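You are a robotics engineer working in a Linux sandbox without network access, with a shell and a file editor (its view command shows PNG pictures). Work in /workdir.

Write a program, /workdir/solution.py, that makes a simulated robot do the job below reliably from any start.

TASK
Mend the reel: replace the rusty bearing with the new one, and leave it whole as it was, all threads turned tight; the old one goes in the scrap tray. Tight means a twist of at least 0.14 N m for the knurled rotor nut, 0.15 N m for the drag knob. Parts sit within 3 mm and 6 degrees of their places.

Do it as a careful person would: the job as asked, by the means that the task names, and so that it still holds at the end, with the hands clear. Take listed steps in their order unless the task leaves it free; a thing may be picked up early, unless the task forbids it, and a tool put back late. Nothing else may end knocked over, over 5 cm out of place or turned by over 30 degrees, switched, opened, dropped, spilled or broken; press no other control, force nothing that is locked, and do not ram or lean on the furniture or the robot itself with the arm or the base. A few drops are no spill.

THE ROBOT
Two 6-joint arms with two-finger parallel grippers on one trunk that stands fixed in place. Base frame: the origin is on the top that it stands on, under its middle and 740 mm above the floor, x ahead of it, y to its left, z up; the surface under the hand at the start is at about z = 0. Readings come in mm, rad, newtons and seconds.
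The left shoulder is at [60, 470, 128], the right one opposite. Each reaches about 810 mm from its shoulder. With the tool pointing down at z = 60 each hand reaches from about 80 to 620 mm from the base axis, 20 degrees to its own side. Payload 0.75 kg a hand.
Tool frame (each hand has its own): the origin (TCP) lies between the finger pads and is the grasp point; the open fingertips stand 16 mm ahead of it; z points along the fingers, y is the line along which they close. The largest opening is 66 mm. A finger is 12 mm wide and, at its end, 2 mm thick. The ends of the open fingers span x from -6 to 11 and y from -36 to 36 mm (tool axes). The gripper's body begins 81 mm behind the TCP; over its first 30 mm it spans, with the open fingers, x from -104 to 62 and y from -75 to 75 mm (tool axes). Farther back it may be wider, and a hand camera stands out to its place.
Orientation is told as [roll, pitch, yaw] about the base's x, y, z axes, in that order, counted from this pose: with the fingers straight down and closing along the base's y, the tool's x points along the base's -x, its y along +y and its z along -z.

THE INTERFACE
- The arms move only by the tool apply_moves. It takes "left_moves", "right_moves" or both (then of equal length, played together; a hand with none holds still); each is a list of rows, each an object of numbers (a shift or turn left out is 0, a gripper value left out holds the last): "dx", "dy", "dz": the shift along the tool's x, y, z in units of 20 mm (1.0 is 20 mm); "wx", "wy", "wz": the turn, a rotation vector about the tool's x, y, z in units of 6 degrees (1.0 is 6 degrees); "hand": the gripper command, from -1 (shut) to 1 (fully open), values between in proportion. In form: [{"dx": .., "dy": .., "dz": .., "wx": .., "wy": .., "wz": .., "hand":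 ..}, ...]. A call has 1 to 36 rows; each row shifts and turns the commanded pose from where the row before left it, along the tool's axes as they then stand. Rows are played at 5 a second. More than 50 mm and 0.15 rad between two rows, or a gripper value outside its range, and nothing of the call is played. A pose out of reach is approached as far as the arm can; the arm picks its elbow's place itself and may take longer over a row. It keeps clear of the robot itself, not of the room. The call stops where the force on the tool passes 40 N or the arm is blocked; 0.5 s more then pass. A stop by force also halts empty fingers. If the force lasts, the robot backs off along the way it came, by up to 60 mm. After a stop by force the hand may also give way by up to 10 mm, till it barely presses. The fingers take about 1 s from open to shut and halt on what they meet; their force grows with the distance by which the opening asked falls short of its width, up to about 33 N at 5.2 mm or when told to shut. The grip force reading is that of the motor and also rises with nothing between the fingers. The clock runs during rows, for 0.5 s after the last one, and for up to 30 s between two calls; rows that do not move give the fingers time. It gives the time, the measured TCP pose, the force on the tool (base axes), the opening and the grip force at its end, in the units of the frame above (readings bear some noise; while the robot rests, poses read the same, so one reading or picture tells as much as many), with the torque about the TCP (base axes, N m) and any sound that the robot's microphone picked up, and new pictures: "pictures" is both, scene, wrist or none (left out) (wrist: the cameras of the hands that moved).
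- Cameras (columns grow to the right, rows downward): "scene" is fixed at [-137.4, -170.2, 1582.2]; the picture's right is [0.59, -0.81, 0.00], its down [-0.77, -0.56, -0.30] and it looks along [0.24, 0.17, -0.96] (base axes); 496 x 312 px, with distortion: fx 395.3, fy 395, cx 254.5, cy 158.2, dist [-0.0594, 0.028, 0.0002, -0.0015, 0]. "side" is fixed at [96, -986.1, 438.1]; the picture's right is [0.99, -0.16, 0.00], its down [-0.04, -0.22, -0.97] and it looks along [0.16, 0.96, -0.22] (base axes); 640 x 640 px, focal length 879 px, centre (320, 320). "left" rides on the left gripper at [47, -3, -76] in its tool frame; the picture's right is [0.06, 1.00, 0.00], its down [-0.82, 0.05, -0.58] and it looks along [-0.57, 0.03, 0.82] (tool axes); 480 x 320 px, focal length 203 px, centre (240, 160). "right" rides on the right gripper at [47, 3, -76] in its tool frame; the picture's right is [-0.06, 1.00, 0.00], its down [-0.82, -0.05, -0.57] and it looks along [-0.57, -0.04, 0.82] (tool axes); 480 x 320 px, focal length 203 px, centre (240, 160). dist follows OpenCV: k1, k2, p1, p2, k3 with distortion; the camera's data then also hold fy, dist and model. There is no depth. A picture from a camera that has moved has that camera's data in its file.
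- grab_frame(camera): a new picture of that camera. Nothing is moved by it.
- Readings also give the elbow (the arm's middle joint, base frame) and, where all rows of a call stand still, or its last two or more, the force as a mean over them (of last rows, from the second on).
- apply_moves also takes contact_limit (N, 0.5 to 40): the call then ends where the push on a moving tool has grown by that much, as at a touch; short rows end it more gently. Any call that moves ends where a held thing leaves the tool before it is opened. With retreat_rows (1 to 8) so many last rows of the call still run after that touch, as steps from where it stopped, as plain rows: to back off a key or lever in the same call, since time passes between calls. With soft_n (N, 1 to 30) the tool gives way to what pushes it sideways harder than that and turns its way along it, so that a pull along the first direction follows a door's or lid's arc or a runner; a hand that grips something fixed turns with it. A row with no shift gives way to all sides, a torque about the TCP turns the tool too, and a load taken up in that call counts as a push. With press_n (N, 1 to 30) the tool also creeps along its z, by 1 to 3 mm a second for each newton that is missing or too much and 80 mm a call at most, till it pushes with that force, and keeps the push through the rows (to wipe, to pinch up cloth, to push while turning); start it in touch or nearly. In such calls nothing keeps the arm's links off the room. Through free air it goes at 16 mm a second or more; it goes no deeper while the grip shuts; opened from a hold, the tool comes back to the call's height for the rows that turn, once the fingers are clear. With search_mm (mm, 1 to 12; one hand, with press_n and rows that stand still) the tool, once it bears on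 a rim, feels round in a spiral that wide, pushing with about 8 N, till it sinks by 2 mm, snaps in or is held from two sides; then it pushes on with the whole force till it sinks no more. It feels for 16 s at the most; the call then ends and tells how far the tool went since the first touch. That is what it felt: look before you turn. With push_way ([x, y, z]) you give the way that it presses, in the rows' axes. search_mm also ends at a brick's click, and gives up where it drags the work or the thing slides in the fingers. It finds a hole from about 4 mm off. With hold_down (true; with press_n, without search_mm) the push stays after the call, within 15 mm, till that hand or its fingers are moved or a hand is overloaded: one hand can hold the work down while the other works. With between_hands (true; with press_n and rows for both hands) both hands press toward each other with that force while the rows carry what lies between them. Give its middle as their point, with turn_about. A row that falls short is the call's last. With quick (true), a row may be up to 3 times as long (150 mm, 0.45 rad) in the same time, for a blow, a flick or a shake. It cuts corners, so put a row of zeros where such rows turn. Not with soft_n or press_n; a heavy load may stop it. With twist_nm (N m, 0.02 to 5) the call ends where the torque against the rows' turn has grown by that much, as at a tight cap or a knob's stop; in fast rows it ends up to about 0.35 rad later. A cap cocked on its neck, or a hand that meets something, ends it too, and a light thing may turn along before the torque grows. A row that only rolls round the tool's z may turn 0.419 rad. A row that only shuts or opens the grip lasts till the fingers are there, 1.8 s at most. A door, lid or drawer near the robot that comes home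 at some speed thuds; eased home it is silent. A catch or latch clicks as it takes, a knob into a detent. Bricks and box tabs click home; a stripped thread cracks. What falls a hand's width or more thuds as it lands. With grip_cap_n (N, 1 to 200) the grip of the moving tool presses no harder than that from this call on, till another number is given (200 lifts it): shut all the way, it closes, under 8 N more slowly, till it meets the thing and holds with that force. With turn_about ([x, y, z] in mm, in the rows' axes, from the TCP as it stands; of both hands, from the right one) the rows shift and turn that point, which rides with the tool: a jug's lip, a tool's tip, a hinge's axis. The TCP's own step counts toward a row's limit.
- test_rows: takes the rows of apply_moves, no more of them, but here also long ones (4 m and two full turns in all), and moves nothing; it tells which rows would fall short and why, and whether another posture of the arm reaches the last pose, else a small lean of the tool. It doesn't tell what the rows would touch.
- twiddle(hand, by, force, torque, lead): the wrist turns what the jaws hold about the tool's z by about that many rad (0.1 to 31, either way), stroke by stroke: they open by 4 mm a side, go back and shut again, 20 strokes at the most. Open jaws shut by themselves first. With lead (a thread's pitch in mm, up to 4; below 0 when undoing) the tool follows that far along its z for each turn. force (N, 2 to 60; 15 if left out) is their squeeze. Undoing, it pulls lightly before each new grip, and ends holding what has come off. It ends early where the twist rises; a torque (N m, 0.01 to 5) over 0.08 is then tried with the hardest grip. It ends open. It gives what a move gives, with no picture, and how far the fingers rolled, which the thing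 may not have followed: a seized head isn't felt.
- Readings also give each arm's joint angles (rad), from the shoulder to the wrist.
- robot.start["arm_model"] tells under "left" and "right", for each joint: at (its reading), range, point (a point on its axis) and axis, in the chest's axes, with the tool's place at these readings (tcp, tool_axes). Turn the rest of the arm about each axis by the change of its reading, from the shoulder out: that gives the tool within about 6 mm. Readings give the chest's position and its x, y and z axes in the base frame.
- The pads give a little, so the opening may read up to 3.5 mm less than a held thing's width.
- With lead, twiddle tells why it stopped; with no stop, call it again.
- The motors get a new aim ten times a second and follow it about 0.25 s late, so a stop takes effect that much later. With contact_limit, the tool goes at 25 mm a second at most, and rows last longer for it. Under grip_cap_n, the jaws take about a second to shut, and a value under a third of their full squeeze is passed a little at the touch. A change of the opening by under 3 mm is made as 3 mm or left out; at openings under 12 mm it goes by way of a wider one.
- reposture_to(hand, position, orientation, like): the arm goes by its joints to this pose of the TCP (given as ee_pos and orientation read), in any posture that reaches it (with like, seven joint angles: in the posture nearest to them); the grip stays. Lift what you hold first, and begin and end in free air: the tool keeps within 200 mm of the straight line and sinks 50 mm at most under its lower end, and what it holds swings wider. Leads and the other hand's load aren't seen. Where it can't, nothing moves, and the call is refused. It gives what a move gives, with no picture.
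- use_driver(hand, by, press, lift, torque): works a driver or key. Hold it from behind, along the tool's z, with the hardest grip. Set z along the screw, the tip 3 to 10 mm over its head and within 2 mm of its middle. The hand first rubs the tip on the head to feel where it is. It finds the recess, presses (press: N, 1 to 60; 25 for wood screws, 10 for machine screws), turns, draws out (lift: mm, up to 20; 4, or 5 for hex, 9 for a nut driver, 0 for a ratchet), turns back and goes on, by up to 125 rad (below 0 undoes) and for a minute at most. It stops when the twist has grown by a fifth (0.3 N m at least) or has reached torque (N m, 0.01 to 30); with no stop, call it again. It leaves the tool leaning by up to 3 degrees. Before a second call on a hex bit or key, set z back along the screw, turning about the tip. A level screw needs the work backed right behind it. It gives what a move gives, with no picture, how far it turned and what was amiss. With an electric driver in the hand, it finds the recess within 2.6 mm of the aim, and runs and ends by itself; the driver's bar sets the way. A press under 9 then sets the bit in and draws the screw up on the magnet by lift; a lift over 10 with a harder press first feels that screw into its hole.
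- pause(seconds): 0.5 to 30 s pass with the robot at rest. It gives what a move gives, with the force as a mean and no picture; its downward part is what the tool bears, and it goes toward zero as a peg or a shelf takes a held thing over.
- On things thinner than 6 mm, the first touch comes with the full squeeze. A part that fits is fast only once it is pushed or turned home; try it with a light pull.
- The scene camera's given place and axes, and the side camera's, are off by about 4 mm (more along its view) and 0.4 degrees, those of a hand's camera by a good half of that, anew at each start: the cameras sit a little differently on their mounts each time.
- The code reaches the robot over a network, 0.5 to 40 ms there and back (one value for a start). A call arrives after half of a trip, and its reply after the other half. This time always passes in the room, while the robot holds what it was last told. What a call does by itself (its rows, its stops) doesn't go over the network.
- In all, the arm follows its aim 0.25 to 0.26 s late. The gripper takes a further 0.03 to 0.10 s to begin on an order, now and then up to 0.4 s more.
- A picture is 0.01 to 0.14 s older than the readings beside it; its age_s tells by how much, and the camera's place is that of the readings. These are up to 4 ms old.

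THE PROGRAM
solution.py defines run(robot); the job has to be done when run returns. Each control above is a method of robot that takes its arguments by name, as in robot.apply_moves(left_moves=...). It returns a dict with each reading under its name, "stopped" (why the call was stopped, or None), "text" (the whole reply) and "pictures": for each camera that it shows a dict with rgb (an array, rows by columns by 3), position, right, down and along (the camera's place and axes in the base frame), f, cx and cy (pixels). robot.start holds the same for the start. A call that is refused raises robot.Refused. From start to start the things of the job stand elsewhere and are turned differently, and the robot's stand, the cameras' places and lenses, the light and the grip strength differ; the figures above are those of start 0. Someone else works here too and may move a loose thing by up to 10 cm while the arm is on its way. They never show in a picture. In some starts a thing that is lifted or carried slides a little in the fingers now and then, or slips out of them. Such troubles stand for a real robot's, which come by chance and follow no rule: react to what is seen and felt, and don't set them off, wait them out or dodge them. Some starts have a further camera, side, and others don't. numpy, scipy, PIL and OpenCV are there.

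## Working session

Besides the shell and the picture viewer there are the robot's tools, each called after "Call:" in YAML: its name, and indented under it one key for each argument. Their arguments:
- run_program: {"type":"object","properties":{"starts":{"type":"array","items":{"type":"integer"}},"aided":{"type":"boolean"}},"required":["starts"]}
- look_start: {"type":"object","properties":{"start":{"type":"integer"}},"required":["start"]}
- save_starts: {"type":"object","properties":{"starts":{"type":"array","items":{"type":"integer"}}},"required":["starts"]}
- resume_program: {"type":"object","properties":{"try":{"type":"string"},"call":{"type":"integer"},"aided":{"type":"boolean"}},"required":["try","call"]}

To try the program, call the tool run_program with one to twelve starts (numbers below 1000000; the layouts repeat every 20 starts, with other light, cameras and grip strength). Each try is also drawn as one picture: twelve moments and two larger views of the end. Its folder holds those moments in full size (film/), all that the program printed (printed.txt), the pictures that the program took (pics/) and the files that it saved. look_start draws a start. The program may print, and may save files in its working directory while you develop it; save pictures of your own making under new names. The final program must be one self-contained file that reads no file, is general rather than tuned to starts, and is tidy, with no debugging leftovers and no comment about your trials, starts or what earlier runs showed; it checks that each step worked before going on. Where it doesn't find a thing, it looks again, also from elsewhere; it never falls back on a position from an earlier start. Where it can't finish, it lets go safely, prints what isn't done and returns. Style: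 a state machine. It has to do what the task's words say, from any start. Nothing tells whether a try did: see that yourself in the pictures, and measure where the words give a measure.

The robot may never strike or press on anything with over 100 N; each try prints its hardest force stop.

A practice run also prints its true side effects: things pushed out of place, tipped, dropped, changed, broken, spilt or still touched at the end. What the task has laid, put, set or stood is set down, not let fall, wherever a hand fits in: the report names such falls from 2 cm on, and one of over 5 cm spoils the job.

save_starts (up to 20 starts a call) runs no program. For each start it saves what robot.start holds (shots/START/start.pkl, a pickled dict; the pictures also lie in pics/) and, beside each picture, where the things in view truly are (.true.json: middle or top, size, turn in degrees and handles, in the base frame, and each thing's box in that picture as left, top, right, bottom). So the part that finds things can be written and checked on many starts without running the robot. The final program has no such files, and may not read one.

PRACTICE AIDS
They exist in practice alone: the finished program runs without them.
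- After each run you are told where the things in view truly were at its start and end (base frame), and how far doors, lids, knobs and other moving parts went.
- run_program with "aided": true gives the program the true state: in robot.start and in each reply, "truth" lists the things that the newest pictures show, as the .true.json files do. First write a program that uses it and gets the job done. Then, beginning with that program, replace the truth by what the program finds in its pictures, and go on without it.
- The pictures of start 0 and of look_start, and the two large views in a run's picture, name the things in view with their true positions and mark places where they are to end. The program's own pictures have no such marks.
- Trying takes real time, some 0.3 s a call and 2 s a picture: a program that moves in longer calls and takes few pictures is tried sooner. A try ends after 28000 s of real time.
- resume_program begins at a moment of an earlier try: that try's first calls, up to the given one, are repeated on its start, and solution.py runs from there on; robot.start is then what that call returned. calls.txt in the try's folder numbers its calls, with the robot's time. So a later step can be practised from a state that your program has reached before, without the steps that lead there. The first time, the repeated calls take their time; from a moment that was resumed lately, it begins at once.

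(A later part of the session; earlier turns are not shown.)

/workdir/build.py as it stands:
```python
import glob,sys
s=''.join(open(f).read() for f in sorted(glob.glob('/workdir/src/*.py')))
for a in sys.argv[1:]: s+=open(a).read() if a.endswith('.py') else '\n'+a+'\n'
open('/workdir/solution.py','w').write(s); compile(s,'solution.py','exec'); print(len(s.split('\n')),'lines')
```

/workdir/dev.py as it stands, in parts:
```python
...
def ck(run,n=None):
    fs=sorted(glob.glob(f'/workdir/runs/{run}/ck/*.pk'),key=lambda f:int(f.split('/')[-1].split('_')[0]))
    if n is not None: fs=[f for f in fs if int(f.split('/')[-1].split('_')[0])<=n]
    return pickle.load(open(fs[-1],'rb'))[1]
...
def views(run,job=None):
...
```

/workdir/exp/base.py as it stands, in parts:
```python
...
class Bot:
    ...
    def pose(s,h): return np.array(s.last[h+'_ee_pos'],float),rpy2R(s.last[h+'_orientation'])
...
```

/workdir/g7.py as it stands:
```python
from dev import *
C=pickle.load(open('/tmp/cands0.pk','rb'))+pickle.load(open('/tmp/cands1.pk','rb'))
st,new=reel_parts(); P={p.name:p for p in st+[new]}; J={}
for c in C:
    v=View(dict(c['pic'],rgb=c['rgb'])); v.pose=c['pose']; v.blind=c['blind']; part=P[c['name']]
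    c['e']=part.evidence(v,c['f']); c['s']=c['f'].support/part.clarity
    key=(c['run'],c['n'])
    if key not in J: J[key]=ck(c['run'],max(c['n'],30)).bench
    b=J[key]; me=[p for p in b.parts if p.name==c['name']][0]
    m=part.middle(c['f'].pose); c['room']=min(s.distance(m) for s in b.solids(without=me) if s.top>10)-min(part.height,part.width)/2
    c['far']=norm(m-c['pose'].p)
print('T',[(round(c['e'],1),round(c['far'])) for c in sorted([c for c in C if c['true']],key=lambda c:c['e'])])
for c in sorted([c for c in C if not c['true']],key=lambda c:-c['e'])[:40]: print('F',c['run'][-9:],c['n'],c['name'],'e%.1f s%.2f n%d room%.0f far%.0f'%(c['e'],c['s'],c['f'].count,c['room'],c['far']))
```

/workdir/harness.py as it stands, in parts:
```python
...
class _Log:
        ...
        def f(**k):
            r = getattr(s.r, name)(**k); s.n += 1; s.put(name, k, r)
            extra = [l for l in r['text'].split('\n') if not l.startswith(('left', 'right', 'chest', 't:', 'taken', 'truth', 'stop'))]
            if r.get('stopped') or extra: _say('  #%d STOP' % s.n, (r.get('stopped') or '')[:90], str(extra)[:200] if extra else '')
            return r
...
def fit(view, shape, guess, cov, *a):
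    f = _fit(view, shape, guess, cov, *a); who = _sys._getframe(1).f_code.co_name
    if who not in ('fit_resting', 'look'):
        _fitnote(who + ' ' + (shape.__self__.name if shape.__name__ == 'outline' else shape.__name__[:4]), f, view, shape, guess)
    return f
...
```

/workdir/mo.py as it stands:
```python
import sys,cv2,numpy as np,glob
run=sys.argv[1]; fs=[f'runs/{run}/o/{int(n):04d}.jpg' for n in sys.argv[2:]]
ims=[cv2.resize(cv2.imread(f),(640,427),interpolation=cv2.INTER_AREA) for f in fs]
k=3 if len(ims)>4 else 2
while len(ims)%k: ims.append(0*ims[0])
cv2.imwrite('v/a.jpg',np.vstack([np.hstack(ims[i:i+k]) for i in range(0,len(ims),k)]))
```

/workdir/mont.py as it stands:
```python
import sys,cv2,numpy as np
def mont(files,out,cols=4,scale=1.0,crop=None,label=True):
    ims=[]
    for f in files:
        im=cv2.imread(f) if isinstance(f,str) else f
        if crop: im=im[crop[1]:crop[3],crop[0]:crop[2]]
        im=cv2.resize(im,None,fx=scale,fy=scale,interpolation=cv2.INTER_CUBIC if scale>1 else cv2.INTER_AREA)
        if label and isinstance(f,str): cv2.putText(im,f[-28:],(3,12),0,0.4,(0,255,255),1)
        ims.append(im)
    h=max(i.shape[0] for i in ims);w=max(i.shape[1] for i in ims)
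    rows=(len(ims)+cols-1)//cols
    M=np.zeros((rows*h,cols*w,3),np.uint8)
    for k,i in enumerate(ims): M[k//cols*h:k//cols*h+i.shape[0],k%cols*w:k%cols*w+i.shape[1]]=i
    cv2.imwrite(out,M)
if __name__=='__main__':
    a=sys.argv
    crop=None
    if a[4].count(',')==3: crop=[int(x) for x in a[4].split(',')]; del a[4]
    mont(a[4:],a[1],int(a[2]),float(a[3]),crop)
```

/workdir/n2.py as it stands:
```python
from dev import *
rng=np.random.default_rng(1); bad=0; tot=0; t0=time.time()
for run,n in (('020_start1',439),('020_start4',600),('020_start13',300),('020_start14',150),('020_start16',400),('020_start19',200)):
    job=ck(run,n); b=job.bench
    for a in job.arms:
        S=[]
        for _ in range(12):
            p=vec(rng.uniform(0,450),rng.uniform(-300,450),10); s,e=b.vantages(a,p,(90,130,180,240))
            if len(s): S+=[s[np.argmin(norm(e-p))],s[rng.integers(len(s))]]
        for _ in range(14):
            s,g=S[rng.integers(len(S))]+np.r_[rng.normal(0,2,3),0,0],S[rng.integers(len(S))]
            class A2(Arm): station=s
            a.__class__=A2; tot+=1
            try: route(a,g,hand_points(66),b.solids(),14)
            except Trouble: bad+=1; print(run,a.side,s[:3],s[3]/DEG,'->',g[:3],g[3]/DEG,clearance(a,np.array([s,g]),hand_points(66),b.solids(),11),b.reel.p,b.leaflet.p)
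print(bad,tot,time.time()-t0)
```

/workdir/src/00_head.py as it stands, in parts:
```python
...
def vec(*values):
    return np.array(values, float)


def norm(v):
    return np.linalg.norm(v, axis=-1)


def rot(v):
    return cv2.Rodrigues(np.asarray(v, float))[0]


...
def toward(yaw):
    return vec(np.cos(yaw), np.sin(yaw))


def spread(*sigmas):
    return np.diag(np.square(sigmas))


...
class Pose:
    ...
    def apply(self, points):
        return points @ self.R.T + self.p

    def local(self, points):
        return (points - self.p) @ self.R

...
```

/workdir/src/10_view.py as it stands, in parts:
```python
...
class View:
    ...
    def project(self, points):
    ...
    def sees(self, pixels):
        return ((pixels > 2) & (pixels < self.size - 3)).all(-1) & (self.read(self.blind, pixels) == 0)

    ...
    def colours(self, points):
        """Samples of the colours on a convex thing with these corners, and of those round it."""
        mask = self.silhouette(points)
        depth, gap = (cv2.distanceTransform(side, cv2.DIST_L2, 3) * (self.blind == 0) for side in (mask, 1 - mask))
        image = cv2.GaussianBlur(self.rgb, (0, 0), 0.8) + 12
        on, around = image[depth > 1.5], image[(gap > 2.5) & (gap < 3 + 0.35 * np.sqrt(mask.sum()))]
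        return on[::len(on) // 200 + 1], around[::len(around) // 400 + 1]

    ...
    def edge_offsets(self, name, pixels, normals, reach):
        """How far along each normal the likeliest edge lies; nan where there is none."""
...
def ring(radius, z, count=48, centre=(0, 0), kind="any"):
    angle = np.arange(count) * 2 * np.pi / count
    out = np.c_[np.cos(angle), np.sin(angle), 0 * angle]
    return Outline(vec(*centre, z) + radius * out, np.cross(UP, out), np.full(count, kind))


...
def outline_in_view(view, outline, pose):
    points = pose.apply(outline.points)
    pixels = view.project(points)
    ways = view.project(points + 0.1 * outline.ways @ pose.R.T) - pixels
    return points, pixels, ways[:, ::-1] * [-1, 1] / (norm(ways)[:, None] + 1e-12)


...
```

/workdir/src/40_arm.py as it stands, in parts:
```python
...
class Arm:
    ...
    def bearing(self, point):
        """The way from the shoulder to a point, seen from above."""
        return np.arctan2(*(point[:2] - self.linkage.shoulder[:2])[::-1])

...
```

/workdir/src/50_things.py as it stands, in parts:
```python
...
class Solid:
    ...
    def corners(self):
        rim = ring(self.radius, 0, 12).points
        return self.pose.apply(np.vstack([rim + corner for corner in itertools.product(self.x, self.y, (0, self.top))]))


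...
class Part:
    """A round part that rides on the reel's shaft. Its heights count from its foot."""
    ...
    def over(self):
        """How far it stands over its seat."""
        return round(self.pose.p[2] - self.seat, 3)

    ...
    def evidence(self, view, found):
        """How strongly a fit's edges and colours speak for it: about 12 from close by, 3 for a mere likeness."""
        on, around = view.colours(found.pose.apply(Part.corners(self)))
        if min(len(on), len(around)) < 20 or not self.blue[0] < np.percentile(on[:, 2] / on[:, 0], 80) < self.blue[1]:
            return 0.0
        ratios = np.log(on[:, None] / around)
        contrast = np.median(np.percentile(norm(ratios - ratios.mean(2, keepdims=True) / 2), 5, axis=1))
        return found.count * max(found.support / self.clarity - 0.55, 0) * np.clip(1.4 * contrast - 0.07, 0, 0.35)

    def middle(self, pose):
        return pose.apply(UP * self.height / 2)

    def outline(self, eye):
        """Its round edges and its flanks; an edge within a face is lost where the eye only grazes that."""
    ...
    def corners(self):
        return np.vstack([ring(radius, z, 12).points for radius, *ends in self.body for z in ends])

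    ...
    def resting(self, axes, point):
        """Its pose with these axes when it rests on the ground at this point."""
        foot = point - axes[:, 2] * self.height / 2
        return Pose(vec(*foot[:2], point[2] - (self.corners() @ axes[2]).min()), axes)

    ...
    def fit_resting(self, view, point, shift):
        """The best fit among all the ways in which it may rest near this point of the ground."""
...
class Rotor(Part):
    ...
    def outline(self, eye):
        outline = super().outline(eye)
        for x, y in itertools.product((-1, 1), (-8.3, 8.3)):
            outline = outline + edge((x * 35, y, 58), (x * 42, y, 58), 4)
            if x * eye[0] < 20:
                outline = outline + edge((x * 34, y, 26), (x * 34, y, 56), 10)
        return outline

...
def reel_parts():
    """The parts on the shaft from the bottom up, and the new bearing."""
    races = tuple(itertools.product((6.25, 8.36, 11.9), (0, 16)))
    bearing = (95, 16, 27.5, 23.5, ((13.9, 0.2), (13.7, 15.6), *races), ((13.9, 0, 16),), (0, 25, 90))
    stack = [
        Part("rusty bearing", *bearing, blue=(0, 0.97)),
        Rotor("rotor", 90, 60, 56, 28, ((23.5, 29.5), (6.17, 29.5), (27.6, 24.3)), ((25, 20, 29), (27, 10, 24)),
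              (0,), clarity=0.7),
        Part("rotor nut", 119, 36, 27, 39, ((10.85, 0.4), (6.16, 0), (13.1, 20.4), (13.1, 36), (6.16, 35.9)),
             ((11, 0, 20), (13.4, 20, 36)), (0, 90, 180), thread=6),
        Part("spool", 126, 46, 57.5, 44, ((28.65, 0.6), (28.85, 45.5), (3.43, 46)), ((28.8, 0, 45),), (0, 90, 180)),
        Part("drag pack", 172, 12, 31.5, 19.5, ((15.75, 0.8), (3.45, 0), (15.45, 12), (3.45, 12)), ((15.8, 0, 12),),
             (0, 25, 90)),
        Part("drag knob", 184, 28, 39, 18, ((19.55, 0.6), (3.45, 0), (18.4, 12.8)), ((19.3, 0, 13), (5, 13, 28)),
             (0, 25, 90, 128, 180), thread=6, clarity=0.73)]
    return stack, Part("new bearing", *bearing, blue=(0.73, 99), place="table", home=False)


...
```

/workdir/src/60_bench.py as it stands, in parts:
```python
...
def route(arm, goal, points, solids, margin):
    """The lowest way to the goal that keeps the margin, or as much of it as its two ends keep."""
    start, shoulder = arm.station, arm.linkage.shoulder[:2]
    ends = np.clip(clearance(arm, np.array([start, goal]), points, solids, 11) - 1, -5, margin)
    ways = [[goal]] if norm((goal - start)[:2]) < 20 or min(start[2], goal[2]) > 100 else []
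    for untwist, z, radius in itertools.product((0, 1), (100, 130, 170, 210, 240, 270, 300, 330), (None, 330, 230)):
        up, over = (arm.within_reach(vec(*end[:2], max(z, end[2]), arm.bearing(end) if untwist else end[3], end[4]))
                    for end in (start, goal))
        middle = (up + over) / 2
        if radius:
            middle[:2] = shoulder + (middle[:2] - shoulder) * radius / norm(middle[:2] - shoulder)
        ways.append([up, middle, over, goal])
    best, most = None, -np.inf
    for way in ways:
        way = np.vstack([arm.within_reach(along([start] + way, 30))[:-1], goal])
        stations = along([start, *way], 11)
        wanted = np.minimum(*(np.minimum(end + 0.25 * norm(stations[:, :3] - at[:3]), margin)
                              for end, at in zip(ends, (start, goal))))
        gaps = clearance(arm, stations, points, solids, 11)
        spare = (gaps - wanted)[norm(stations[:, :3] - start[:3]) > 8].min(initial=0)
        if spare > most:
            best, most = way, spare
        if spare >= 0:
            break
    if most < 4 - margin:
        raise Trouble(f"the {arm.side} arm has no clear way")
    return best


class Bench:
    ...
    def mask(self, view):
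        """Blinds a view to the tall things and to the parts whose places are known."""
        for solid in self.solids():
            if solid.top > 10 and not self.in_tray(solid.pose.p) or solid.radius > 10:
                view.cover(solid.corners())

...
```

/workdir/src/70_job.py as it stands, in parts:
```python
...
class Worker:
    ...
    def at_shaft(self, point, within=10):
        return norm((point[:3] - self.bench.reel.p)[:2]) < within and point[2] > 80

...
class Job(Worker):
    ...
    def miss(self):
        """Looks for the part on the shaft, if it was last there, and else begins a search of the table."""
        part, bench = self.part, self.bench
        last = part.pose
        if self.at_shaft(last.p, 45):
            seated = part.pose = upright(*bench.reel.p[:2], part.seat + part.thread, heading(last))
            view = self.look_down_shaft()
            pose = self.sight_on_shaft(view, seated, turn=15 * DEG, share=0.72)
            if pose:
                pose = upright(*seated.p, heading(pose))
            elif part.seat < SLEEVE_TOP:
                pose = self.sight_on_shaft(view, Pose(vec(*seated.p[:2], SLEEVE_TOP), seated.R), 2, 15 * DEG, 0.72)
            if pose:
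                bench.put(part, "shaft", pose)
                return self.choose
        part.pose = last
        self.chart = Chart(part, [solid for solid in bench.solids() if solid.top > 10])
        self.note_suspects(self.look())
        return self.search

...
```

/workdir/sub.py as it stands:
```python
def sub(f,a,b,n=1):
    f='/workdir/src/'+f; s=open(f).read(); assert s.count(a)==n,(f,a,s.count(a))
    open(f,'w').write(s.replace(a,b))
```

View /workdir/v/a.jpg

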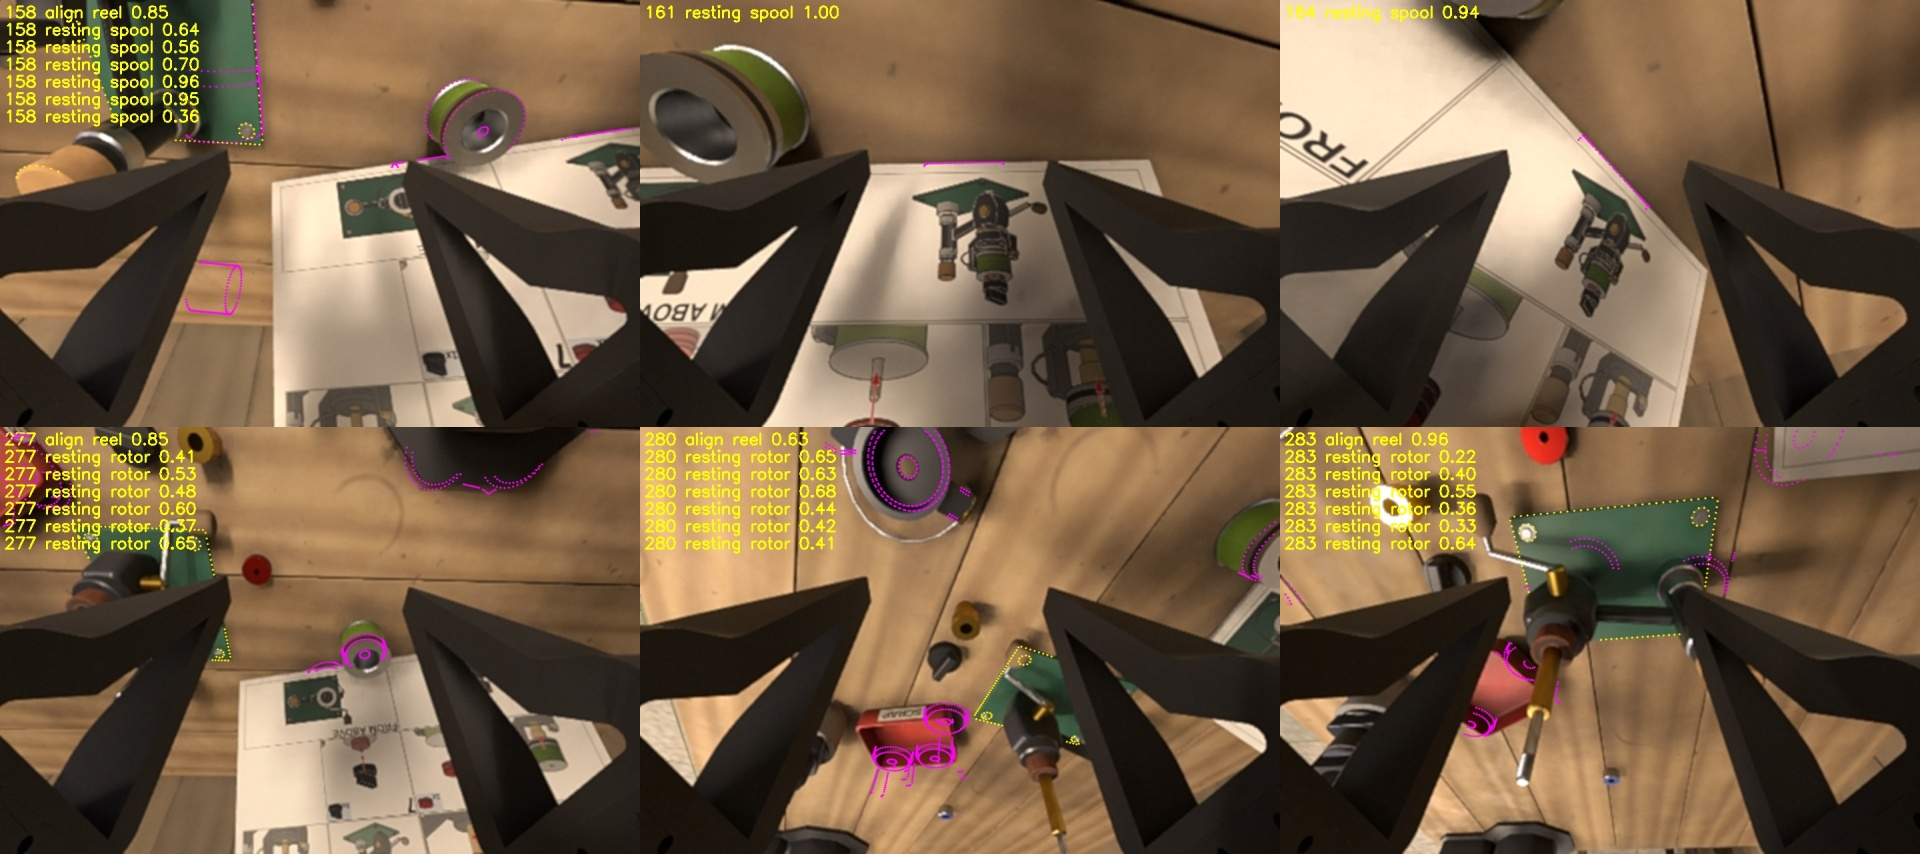

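```bash
cd /workdir && cat > g9.py <<'E'
from dev import *
job=ck('021_start2',160); b=job.bench; sp=[p for p in b.parts if p.name=='spool'][0]; ro=b.stack[1]
for n,a,v,r in views('021_start2',job):
    if n in (158,161,277):
        g=sp.resting(rot([0,np.pi,0]),vec(354,394,0)); f=fit(v,lambda e:ring(28.65,0.6),g,spread(8,8,.1,.001,.001,.001))
        out=[]
        for rad in np.arange(8,28,.5):
            o=ring(rad,0,48); P,u,nn=outline_in_view(v,o,f.pose); s=v.sees(u); d=v.edge_offsets('any',u[s],nn[s],2); out.append((np.mean(abs(d)<.6),rad))
        print(n,f.pose.p,f.support,sorted(out)[::-1][:4])
    if n in (280,):
        b.mask(v); f=ro.fit_resting(v,vec(55,335,0),11); on,ar=v.colours(f.pose.apply(Part.corners(ro))); ratios=np.log(on[:,None]/ar)
        print(f.pose.p,f.support,f.count,len(on),len(ar),np.percentile(np.percentile(norm(ratios - ratios.mean(2, keepdims=True) / 2), 5, axis=1),[50,75]),np.percentile(np.percentile(norm(ratios - ratios.mean(2, keepdims=True) / 2), 15, axis=1),[50,75]))
E
python g9.py | sed 's/np.float[0-9]*//g'; grep -n "evidence\|DROP\|search" runs/021_start7/detail.txt | sed -n '8,60p' | cut -c1-100 | grep -v search;  python mo.py 021_start7 260 265 268 271 274 277
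```

```text
158 [354.44 394.23  45.01] 0.7083333333333334 [((0.7708333333333334), (17.0)), ((0.6666666666666666), (16.5)), ((0.5833333333333334), (14.5)), ((0.5625), (17.5))]
161 [352.92 396.02  45.  ] 0.76 [((0.5769230769230769), (27.5)), ((0.4166666666666667), (15.0)), ((0.375), (13.0)), ((0.3333333333333333), (14.5))]
277 [352.96 392.89  45.  ] 0.6521739130434783 [((1.0), (15.5)), ((0.9166666666666666), (15.0)), ((0.8333333333333334), (14.5)), ((0.7083333333333334), (16.0))]
[ 64.35 335.81   0.05] 0.6605504587155964 72 191 399 [0.1  0.18] [0.29 0.31]
120:DROP 261 rotor nut [198.6 121.2 199.2]
139:  evidence 2.3 [ 14.9 -47.   13.6] far 286
162:  evidence 2.4 [341.3 186.1   9.2] far 257
171:  evidence 1.5 [338.2  46.9  11.3] far 248
172:  evidence 2.0 [ 115.9 -146.3   11.3] far 403
181:  evidence 3.3 [51.9 42.8 13.1] far 381
201:  evidence 2.1 [208.8 106.9  17.7] far 360
218:  evidence 3.3 [ 213.  -147.8   13.2] far 392
219:  evidence 2.0 [ 220.1 -165.7   17.8] far 376
220:  evidence 2.1 [ 221.6 -192.1   12.4] far 403
221:  evidence 5.0 [177.3   0.1  18.5] far 316
226:  evidence 2.8 [170.   -0.6  17.2] far 224
261:  evidence 3.9 [343.2 168.1  13.2] far 238
262:  evidence 4.7 [315.1  56.8  21.2] far 258
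267:  evidence 2.9 [313.1  56.   19.5] far 181
```

View /workdir/v/a.jpg

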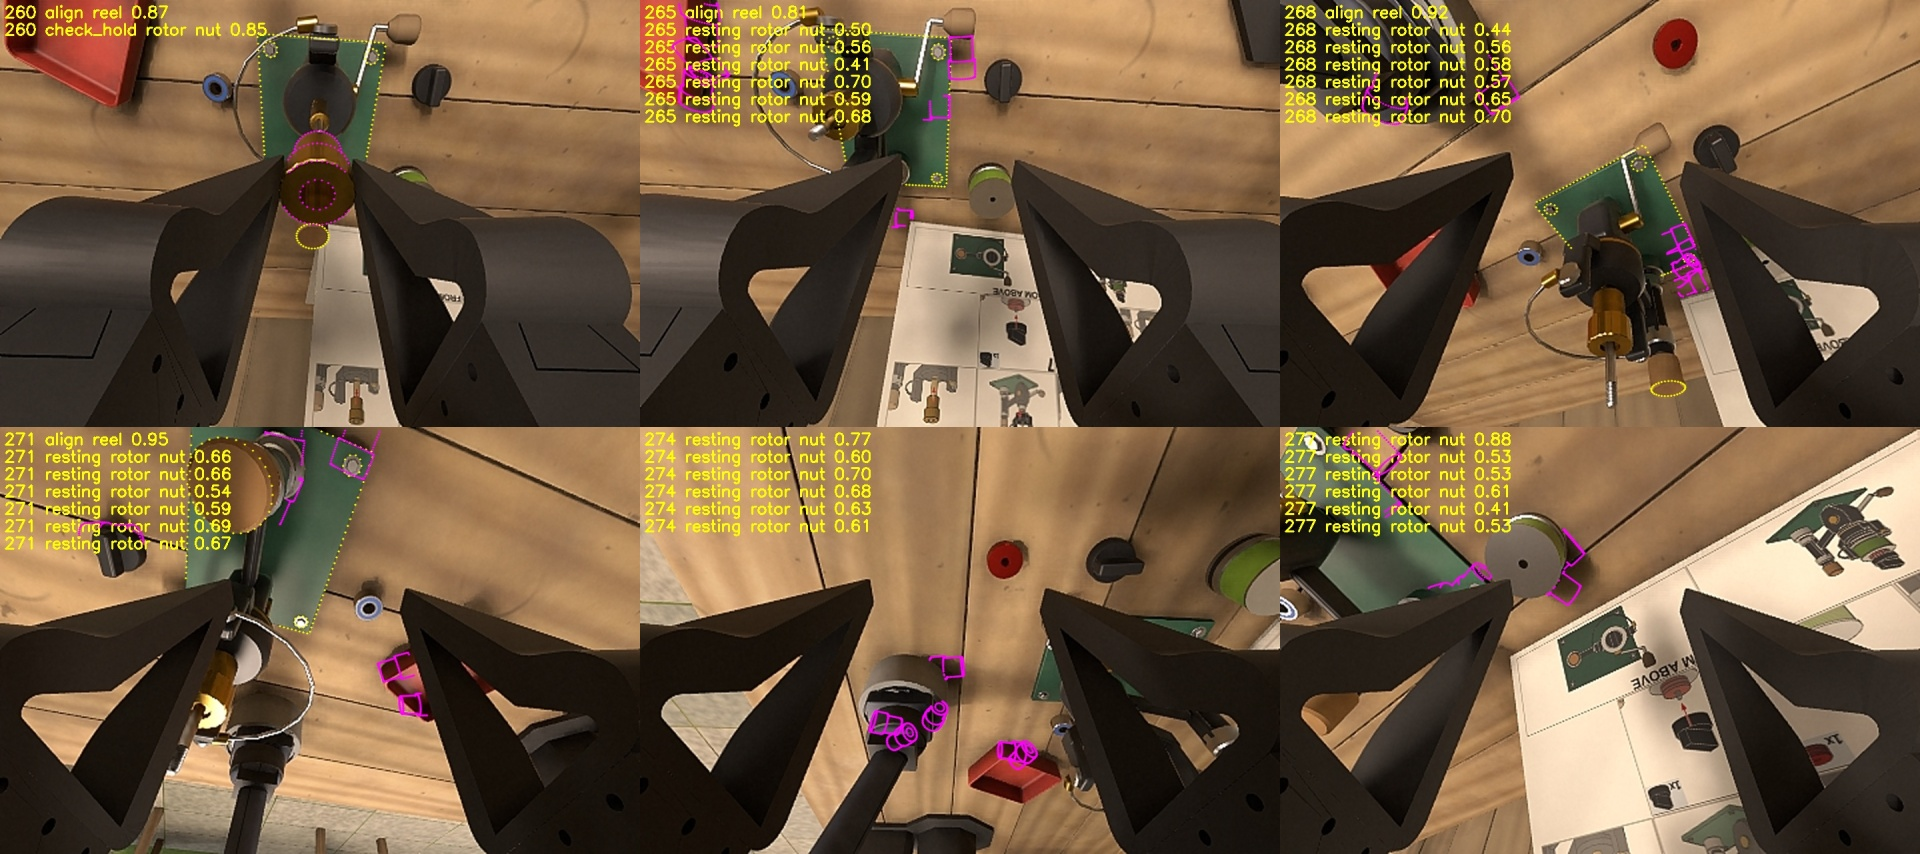

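```bash
cd /workdir && python - <<'E'
from sub import sub
sub('60_bench.py','''        middle = (up + over) / 2
        if radius:
            middle[:2] = shoulder + (middle[:2] - shoulder) * radius / norm(middle[:2] - shoulder)
        ways.append([up, middle, over, goal])
''','''        across = np.linspace(up, over, 7)
        if radius:
            radii = np.interp(range(7), (0, 3, 6), (norm(up[:2] - shoulder), radius, norm(over[:2] - shoulder)))
            across[:, :2] = shoulder + (radii * toward(np.linspace(arm.bearing(up), arm.bearing(over), 7))).T
        ways.append([*across[::1 if radius else 6], goal])
''')
sub('50_things.py','''(28.85, 45.5), (3.43, 46)), ((28.8, 0, 45),), (0, 90, 180)),''','''(15, 0), (28.85, 45.5), (3.43, 46)), ((28.8, 0, 45),),
             (0, 90, 180)),''')
sub('50_things.py','''        return found.count * max(found.support / self.clarity - 0.55, 0) * np.clip(1.4 * contrast - 0.07, 0, 0.35)
''','''        in_view = view.sees(view.project(found.pose.apply(self.outline(found.pose.local(view.pose.p)).points))).mean()
        return (found.count * max(found.support / self.clarity - 0.55, 0) * np.clip(2.5 * in_view - 0.75, 0, 1)
                * np.clip(1.4 * contrast - 0.07, 0.2 * self.keyed, 0.35))
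''')
sub('70_job.py','if self.at_shaft(last.p, 45):','if self.at_shaft(last.p, 140):')
E
python g7.py | sed 's/np.float[0-9]*//g' | head -22; python n2.py
```

```text
T [((0.5), 378), ((2.4), 358), ((3.4), 295), ((4.1), 317), ((4.4), 269), ((4.6), 315), ((5.1), 311), ((5.2), 392), ((5.2), 487), ((5.5), 303), ((7.8), 310), ((8.6), 307), ((8.7), 311), ((9.2), 339), ((9.7), 224), ((10.2), 166), ((10.4), 218), ((10.5), 358), ((10.5), 247), ((10.7), 110), ((10.7), 311), ((11.2), 154), ((11.2), 314), ((11.3), 153), ((11.8), 302), ((11.9), 151), ((12.4), 154), ((12.7), 296), ((12.8), 327), ((13.1), 219), ((13.3), 202), ((13.5), 312), ((13.5), 289), ((13.9), 213), ((14.0), 289), ((14.3), 169), ((14.3), 297), ((14.6), 297), ((15.0), 299), ((15.6), 225), ((15.7), 300), ((15.9), 284), ((16.0), 174), ((16.0), 164), ((16.4), 314), ((18.7), 193), ((19.0), 162), ((19.0), 160), ((19.4), 212), ((19.7), 178), ((20.9), 285), ((23.4), 286), ((24.4), 145)]
F 19_start9 90 drag knob e6.2 s0.99 n41 room13 far336
F 0_start13 345 rusty bearing e5.3 s0.95 n38 room9 far365
F 9_start12 90 drag knob e4.3 s1.02 n41 room4 far269
F 19_start9 96 drag knob e4.1 s1.14 n49 room11 far277
F 9_start12 90 drag knob e3.8 s1.02 n41 room12 far252
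F 19_start9 264 rotor nut e3.7 s0.84 n37 room85 far345
F 0_start14 294 rusty bearing e3.3 s0.77 n42 room23 far399
F 19_start9 314 rotor e3.1 s0.84 n54 room-24 far408
F 9_start10 130 drag pack e3.1 s0.76 n42 room1 far174
F 19_start9 92 drag knob e3.1 s1.07 n28 room3 far327
F 19_start9 139 drag pack e3.0 s0.99 n26 room-1 far423
F 19_start9 131 drag pack e2.5 s0.81 n31 room-7 far430
F 9_start10 120 drag pack e2.4 s0.92 n28 room6 far350
F 0_start13 345 rusty bearing e2.2 s0.80 n57 room3 far364
F 0_start19 12 new bearing e2.2 s0.88 n41 room24 far368
F 0_start14 341 rusty bearing e2.1 s0.98 n25 room-7 far296
F 19_start9 357 rusty bearing e2.1 s0.82 n32 room-5 far388
F 19_start9 92 drag knob e1.9 s0.96 n21 room-8 far442
F 9_start10 122 drag pack e1.9 s1.01 n18 room-7 far306
F 19_start9 359 rusty bearing e1.8 s0.78 n29 room-7 far371
F 9_start10 122 drag pack e1.8 s0.74 n27 room4 far326
0 168 22.2672700881958
```

```bash
cd /workdir && python build.py harness.py
```

```text
1980 lines
```

Call:
run_program:
  starts: [21,23,26,28,29,30,31,32,35,37,38,44]
  aided: true

```text
start 21: the program ran to its end; ended at 708 s after 547 calls; force stops 0; side effects: rl rotor is still touched; picture: runs/022_start21/film.png
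truly, at the start (base frame, mm): new bearing middle [157.0, -1.0, 8.0], turned 50.0 degrees; reel rotor middle [200.0, 84.0, 120.0], turned -90.0 degrees; loaded spool middle [200.0, 100.0, 149.0], turned -90.0 degrees; drag pack middle [200.0, 100.0, 178.0], turned -90.0 degrees; drag knob middle [200.0, 100.0, 198.0], turned -90.0 degrees; scrap tray inside top [270.0, -110.0, 4.0], turned -69.0 degrees; leaflet middle [369.0, 416.0, 133.0], turned -74.0 degrees
truly, at the end (base frame, mm): new bearing middle [200.0, 100.0, 103.0], turned 13.0 degrees; reel rotor middle [63.0, 228.0, 329.0], turned -105.0 degrees; loaded spool middle [143.0, 249.0, 23.0], turned -60.0 degrees; drag pack middle [78.0, 123.0, 6.0], turned 104.0 degrees; knurled rotor nut middle [268.0, 203.0, 18.0], turned 88.0 degrees; drag knob middle [205.0, 218.0, 14.0], turned 113.0 degrees; rusty bearing middle [273.0, -109.0, 12.0], turned -174.0 degrees; scrap tray inside top [270.0, -110.0, 4.0], turned -69.0 degrees; leaflet middle [369.0, 416.0, 133.0], turned -74.0 degrees
slide_on: the left arm was stopped in row 5 (left hand): the held thing left the tool; the commanded pose is now the measured one
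slide_on: the left arm has no clear way
put_down: the left arm has no clear way
put_down: the left arm has no clear way
put_down: the left arm has no clear way
put_down: the left arm has no clear way
put_down: the left arm has no clear way
put_down: the left arm has no clear way
put_down: the left arm has no clear way
put_down: there is no room on the table for the rotor
put_down: there is no room on the table for the rotor
put_down: there is no room on the table for the rotor
put_down: there is no room on the table for the rotor
put_down: there is no room on the table for the rotor
put_down: there is no room on the table for the rotor
put_down: there is no room on the table for the rotor
put_down: there is no room on the table for the rotor
put_down: there is no room on the table for the rotor
put_down: there is no room on the table for the rotor
put_down: there is no room on the table for the rotor
put_down: there is no room on the table for the rotor
put_down: there is no room on the table for the rotor
put_down: there is no room on the table for the rotor
put_down: there is no room on the table for the rotor
put_down: there is no room on the table for the rotor
withdraw: there is no room on the table for the rotor
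withdraw: there is no room on the table for the rotor
withdraw: there is no room on the table for the rotor
withdraw: there is no room on the table for the rotor
Not done: the rotor is not at its place; the rotor nut is not at its place and tight; the spool is not at its place; the drag pack is not at its place; the drag knob is not at its place and tight
calls 547 t 708.0

start 23: the program ran to its end; ended at 536 s after 380 calls; force stops 0; side effects: none; picture: runs/022_start23/film.png
truly, at the start (base frame, mm): new bearing middle [92.0, -132.0, 8.0], turned -61.0 degrees; reel rotor middle [200.0, 84.0, 120.0], turned -90.0 degrees; loaded spool middle [200.0, 100.0, 149.0], turned -90.0 degrees; drag pack middle [200.0, 100.0, 178.0], turned -90.0 degrees; drag knob middle [200.0, 100.0, 198.0], turned -90.0 degrees; scrap tray inside top [222.0, -184.0, 4.0], turned -90.0 degrees; leaflet middle [464.0, 304.0, 133.0], turned -85.0 degrees; scrap tray middle [222.0, -184.0, 15.0], turned -90.0 degrees
truly, at the end (base frame, mm): new bearing middle [92.0, -132.0, 8.0], turned -61.0 degrees; reel rotor middle [48.0, 186.0, 30.0], turned -90.0 degrees; loaded spool middle [285.0, 220.0, 23.0], turned -90.0 degrees; drag pack middle [80.0, 125.0, 6.0], turned 105.0 degrees; knurled rotor nut middle [142.0, 237.0, 18.0], turned 118.0 degrees; drag knob middle [206.0, 221.0, 14.0], turned 112.0 degrees; rusty bearing middle [126.0, -2.0, 8.0], turned -143.0 degrees; scrap tray inside top [222.0, -184.0, 4.0], turned -90.0 degrees; leaflet middle [464.0, 304.0, 133.0], turned -85.0 degrees; scrap tray middle [222.0, -184.0, 15.0], turned -90.0 degrees
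pick_up: the right arm has no clear way
pick_up: the right arm has no clear way
pick_up: the right arm has no clear way
pick_up: the right arm has no clear way
pick_up: the right arm has no clear way
pick_up: the right arm has no clear way
pick_up: the right arm has no clear way
pick_up: the right arm has no clear way
pick_up: the right arm has no clear way
pick_up: the right arm has no clear way
pick_up: the right arm has no clear way
pick_up: the right arm has no clear way
pick_up: the right arm has no clear way
Not done: the rusty bearing is not in the tray; the new bearing is not at its place; the rotor is not at its place; the rotor nut is not at its place and tight; the spool is not at its place; the drag pack is not at its place; the drag knob is not at its place and tight
calls 380 t 535.7

start 26: the program ran to its end; ended at 1039 s after 790 calls; force stops 0; side effects: none; picture: runs/022_start26/film.png
truly, at the start (base frame, mm): new bearing middle [271.0, 23.0, 8.0], turned -140.0 degrees; reel rotor middle [250.0, 134.0, 120.0], turned -90.0 degrees; loaded spool middle [250.0, 150.0, 149.0], turned -90.0 degrees; drag pack middle [250.0, 150.0, 178.0], turned -90.0 degrees; drag knob middle [250.0, 150.0, 198.0], turned -90.0 degrees; scrap tray inside top [221.0, -127.0, 4.0], turned 7.0 degrees; leaflet middle [509.0, 440.0, 133.0], turned -99.0 degrees
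truly, at the end (base frame, mm): new bearing middle [250.0, 150.0, 103.0], turned -134.0 degrees; reel rotor middle [250.0, 134.0, 120.0], turned -89.0 degrees; loaded spool middle [250.0, 149.0, 149.0], turned -90.0 degrees; drag pack middle [250.0, 149.0, 178.0], turned -90.0 degrees; drag knob middle [250.0, 150.0, 198.0], turned 60.0 degrees; rusty bearing middle [221.0, -127.0, 12.0], turned -38.0 degrees; scrap tray inside top [221.0, -127.0, 4.0], turned 7.0 degrees; leaflet middle [509.0, 440.0, 133.0], turned -99.0 degrees
The reel is mended and the rusty bearing is in the tray.
calls 790 t 1039.3

start 28: the program ran to its end; ended at 711 s after 449 calls; force stops 0; side effects: none; picture: runs/022_start28/film.png
truly, at the start (base frame, mm): new bearing middle [168.0, -3.0, 8.0], turned 152.0 degrees; reel rotor middle [300.0, 84.0, 120.0], turned -90.0 degrees; loaded spool middle [300.0, 100.0, 149.0], turned -90.0 degrees; drag pack middle [300.0, 100.0, 178.0], turned -90.0 degrees; drag knob middle [300.0, 100.0, 198.0], turned -90.0 degrees; scrap tray inside top [206.0, -155.0, 4.0], turned -63.0 degrees
truly, at the end (base frame, mm): new bearing middle [168.0, -3.0, 8.0], turned 152.0 degrees; reel rotor middle [242.0, 259.0, 30.0], turned -91.0 degrees; loaded spool middle [383.0, 215.0, 23.0], turned -105.0 degrees; drag pack middle [177.0, 104.0, 6.0], turned 148.0 degrees; knurled rotor nut middle [178.0, 167.0, 18.0], turned 60.0 degrees; drag knob middle [304.0, 214.0, 14.0], turned 91.0 degrees; rusty bearing middle [256.0, -72.0, 14.0], turned -138.0 degrees; scrap tray inside top [206.0, -155.0, 4.0], turned -63.0 degrees; leaflet middle [544.0, 457.0, 133.0], turned -98.0 degrees
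scrap: the right arm was stopped in row 7 (right hand): the held thing left the tool; the commanded pose is now the measured one
pick_up: no hand gets at the rusty bearing
pick_up: no hand gets at the rusty bearing
search: the left arm has no clear way
Not done: the rusty bearing is not in the tray; the new bearing is not at its place; the rotor is not at its place; the rotor nut is not at its place and tight; the spool is not at its place; the drag pack is not at its place; the drag knob is not at its place and tight
calls 449 t 711.3

start 29: the program ran to its end; ended at 1023 s after 769 calls; force stops 0; side effects: none; picture: runs/022_start29/film.png
truly, at the start (base frame, mm): new bearing middle [182.0, -80.0, 8.0], turned -145.0 degrees; reel rotor middle [300.0, 84.0, 120.0], turned -90.0 degrees; loaded spool middle [300.0, 100.0, 149.0], turned -90.0 degrees; drag pack middle [300.0, 100.0, 178.0], turned -90.0 degrees; drag knob middle [300.0, 100.0, 198.0], turned -90.0 degrees; scrap tray inside top [342.0, -91.0, 4.0], turned 178.0 degrees
truly, at the end (base frame, mm): new bearing middle [300.0, 100.0, 103.0], turned -139.0 degrees; reel rotor middle [301.0, 84.0, 120.0], turned -89.0 degrees; loaded spool middle [301.0, 100.0, 149.0], turned -85.0 degrees; drag pack middle [301.0, 100.0, 178.0], turned -90.0 degrees; drag knob middle [300.0, 100.0, 198.0], turned 54.0 degrees; rusty bearing middle [343.0, -91.0, 12.0], turned -121.0 degrees; scrap tray inside top [342.0, -91.0, 4.0], turned 178.0 degrees; leaflet middle [557.0, 456.0, 133.0], turned -98.0 degrees
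lift_off: the left arm was stopped in row 1 (left hand): the held thing left the tool; the commanded pose is now the measured one
The reel is mended and the rusty bearing is in the tray.
calls 769 t 1022.9

start 30: the program ran to its end; ended at 1062 s after 806 calls; force stops 0; side effects: none; picture: runs/022_start30/film.png
truly, at the start (base frame, mm): new bearing middle [239.0, -15.0, 8.0], turned 28.0 degrees; reel rotor middle [300.0, 84.0, 120.0], turned -90.0 degrees; loaded spool middle [300.0, 100.0, 149.0], turned -90.0 degrees; drag pack middle [300.0, 100.0, 178.0], turned -90.0 degrees; drag knob middle [300.0, 100.0, 198.0], turned -90.0 degrees; scrap tray inside top [156.0, -145.0, 4.0], turned -125.0 degrees; leaflet middle [535.0, 411.0, 133.0], turned -82.0 degrees
truly, at the end (base frame, mm): new bearing middle [300.0, 100.0, 103.0], turned 35.0 degrees; reel rotor middle [300.0, 84.0, 120.0], turned -89.0 degrees; loaded spool middle [300.0, 100.0, 149.0], turned -92.0 degrees; drag pack middle [299.0, 100.0, 178.0], turned -89.0 degrees; drag knob middle [300.0, 100.0, 198.0], turned 61.0 degrees; rusty bearing middle [156.0, -145.0, 12.0], turned 179.0 degrees; scrap tray inside top [156.0, -145.0, 4.0], turned -125.0 degrees; leaflet middle [535.0, 411.0, 133.0], turned -82.0 degrees
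The reel is mended and the rusty bearing is in the tray.
calls 806 t 1062.5

start 31: the program ran to its end; ended at 1113 s after 819 calls; force stops 0; side effects: none; picture: runs/022_start31/film.png
truly, at the start (base frame, mm): new bearing middle [276.0, 21.0, 8.0], turned 148.0 degrees; reel rotor middle [300.0, 84.0, 120.0], turned -90.0 degrees; loaded spool middle [300.0, 100.0, 149.0], turned -90.0 degrees; drag pack middle [300.0, 100.0, 178.0], turned -90.0 degrees; drag knob middle [300.0, 100.0, 198.0], turned -90.0 degrees; scrap tray inside top [192.0, -187.0, 4.0], turned -104.0 degrees; scrap tray middle [192.0, -187.0, 15.0], turned -104.0 degrees
truly, at the end (base frame, mm): new bearing middle [300.0, 100.0, 103.0], turned 87.0 degrees; reel rotor middle [300.0, 84.0, 120.0], turned -89.0 degrees; loaded spool middle [300.0, 99.0, 149.0], turned -100.0 degrees; drag pack middle [301.0, 99.0, 178.0], turned -89.0 degrees; drag knob middle [300.0, 100.0, 198.0], turned 64.0 degrees; rusty bearing middle [194.0, -186.0, 12.0], turned -75.0 degrees; scrap tray inside top [192.0, -187.0, 4.0], turned -104.0 degrees; leaflet middle [462.0, 502.0, 133.0], turned -109.0 degrees; scrap tray middle [192.0, -187.0, 15.0], turned -104.0 degrees
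pick_up: no hand gets at the new bearing
The reel is mended and the rusty bearing is in the tray.
calls 819 t 1113.3

start 32: the program ran to its end; ended at 1111 s after 859 calls; force stops 0; side effects: none; picture: runs/022_start32/film.png
truly, at the start (base frame, mm): new bearing middle [296.0, -81.0, 8.0], turned -92.0 degrees; reel rotor middle [250.0, 134.0, 120.0], turned -90.0 degrees; loaded spool middle [250.0, 150.0, 149.0], turned -90.0 degrees; drag pack middle [250.0, 150.0, 178.0], turned -90.0 degrees; drag knob middle [250.0, 150.0, 198.0], turned -90.0 degrees; scrap tray inside top [215.0, -202.0, 4.0], turned 48.0 degrees; scrap tray middle [215.0, -202.0, 15.0], turned 48.0 degrees
truly, at the end (base frame, mm): new bearing middle [250.0, 150.0, 103.0], turned -54.0 degrees; reel rotor middle [251.0, 134.0, 120.0], turned -89.0 degrees; loaded spool middle [251.0, 150.0, 149.0], turned -90.0 degrees; drag pack middle [250.0, 149.0, 178.0], turned -90.0 degrees; drag knob middle [250.0, 150.0, 198.0], turned 56.0 degrees; rusty bearing middle [212.0, -203.0, 12.0], turned -134.0 degrees; scrap tray inside top [215.0, -202.0, 4.0], turned 48.0 degrees; leaflet middle [478.0, 514.0, 133.0], turned -75.0 degrees; scrap tray middle [215.0, -202.0, 15.0], turned 48.0 degrees
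The reel is mended and the rusty bearing is in the tray.
calls 859 t 1110.7

start 35: the program ran to its end; ended at 1098 s after 860 calls; force stops 0; side effects: none; picture: runs/022_start35/film.png
truly, at the start (base frame, mm): new bearing middle [149.0, -161.0, 8.0], turned 110.0 degrees; reel rotor middle [200.0, 34.0, 120.0], turned -90.0 degrees; loaded spool middle [200.0, 50.0, 149.0], turned -90.0 degrees; drag pack middle [200.0, 50.0, 178.0], turned -90.0 degrees; drag knob middle [200.0, 50.0, 198.0], turned -90.0 degrees; scrap tray inside top [262.0, -155.0, 4.0], turned -106.0 degrees; scrap tray middle [262.0, -155.0, 15.0], turned -106.0 degrees; leaflet middle [461.0, 274.0, 133.0], turned -98.0 degrees
truly, at the end (base frame, mm): new bearing middle [200.0, 50.0, 103.0], turned 42.0 degrees; reel rotor middle [200.0, 34.0, 120.0], turned -90.0 degrees; loaded spool middle [200.0, 50.0, 149.0], turned -90.0 degrees; drag pack middle [200.0, 50.0, 178.0], turned -90.0 degrees; drag knob middle [200.0, 50.0, 198.0], turned 79.0 degrees; rusty bearing middle [265.0, -154.0, 12.0], turned -73.0 degrees; scrap tray inside top [262.0, -154.0, 4.0], turned -106.0 degrees; leaflet middle [461.0, 274.0, 133.0], turned -98.0 degrees; scrap tray middle [262.0, -154.0, 15.0], turned -106.0 degrees
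The reel is mended and the rusty bearing is in the tray.
calls 860 t 1097.6

start 37: the program ran to its end; ended at 1112 s after 812 calls; force stops 0; side effects: none; picture: runs/022_start37/film.png
truly, at the start (base frame, mm): new bearing middle [314.0, -1.0, 8.0], turned -157.0 degrees; reel rotor middle [200.0, 84.0, 120.0], turned -90.0 degrees; loaded spool middle [200.0, 100.0, 149.0], turned -90.0 degrees; drag pack middle [200.0, 100.0, 178.0], turned -90.0 degrees; drag knob middle [200.0, 100.0, 198.0], turned -90.0 degrees; scrap tray inside top [214.0, -112.0, 4.0], turned 43.0 degrees; leaflet middle [341.0, 388.0, 133.0], turned -86.0 degrees; scrap tray middle [214.0, -112.0, 15.0], turned 43.0 degrees
truly, at the end (base frame, mm): new bearing middle [200.0, 99.0, 103.0], turned 148.0 degrees; reel rotor middle [200.0, 84.0, 120.0], turned -90.0 degrees; loaded spool middle [199.0, 100.0, 149.0], turned -89.0 degrees; drag pack middle [200.0, 101.0, 178.0], turned -100.0 degrees; drag knob middle [200.0, 100.0, 198.0], turned 67.0 degrees; rusty bearing middle [212.0, -114.0, 12.0], turned -134.0 degrees; scrap tray inside top [214.0, -112.0, 4.0], turned 43.0 degrees; leaflet middle [341.0, 388.0, 133.0], turned -86.0 degrees
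The reel is mended and the rusty bearing is in the tray.
calls 812 t 1112.3

start 38: the program ran to its end; ended at 1088 s after 808 calls; force stops 0; side effects: none; picture: runs/022_start38/film.png
truly, at the start (base frame, mm): new bearing middle [112.0, -101.0, 8.0], turned 161.0 degrees; reel rotor middle [200.0, 134.0, 120.0], turned -90.0 degrees; loaded spool middle [200.0, 150.0, 149.0], turned -90.0 degrees; drag pack middle [200.0, 150.0, 178.0], turned -90.0 degrees; drag knob middle [200.0, 150.0, 198.0], turned -90.0 degrees; scrap tray inside top [289.0, -225.0, 4.0], turned -81.0 degrees; scrap tray middle [289.0, -225.0, 15.0], turned -81.0 degrees; leaflet middle [367.0, 513.0, 133.0], turned -94.0 degrees
truly, at the end (base frame, mm): new bearing middle [200.0, 149.0, 103.0], turned 91.0 degrees; reel rotor middle [201.0, 134.0, 120.0], turned -88.0 degrees; loaded spool middle [200.0, 149.0, 149.0], turned -90.0 degrees; drag pack middle [201.0, 149.0, 178.0], turned -90.0 degrees; drag knob middle [200.0, 150.0, 198.0], turned 72.0 degrees; rusty bearing middle [291.0, -226.0, 12.0], turned -111.0 degrees; scrap tray inside top [289.0, -225.0, 4.0], turned -81.0 degrees; leaflet middle [367.0, 513.0, 133.0], turned -94.0 degrees; scrap tray middle [289.0, -225.0, 15.0], turned -81.0 degrees
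The reel is mended and the rusty bearing is in the tray.
calls 808 t 1088.5

start 44: the program ran to its end; ended at 1028 s after 786 calls; force stops 0; side effects: none; picture: runs/022_start44/film.png
truly, at the start (base frame, mm): new bearing middle [193.0, 7.0, 8.0], turned 31.0 degrees; reel rotor middle [150.0, 84.0, 120.0], turned -90.0 degrees; loaded spool middle [150.0, 100.0, 149.0], turned -90.0 degrees; drag pack middle [150.0, 100.0, 178.0], turned -90.0 degrees; drag knob middle [150.0, 100.0, 198.0], turned -90.0 degrees; scrap tray inside top [120.0, -144.0, 4.0], turned -112.0 degrees; leaflet middle [313.0, 376.0, 133.0], turned -93.0 degrees
truly, at the end (base frame, mm): reel rotor middle [151.0, 84.0, 120.0], turned -89.0 degrees; loaded spool middle [150.0, 99.0, 149.0], turned -120.0 degrees; drag pack middle [151.0, 100.0, 178.0], turned -91.0 degrees; drag knob middle [150.0, 100.0, 198.0], turned 78.0 degrees; rusty bearing middle [121.0, -144.0, 12.0], turned -128.0 degrees; scrap tray inside top [120.0, -144.0, 4.0], turned -112.0 degrees; leaflet middle [313.0, 376.0, 133.0], turned -93.0 degrees
The reel is mended and the rusty bearing is in the tray.
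calls 786 t 1027.8
```

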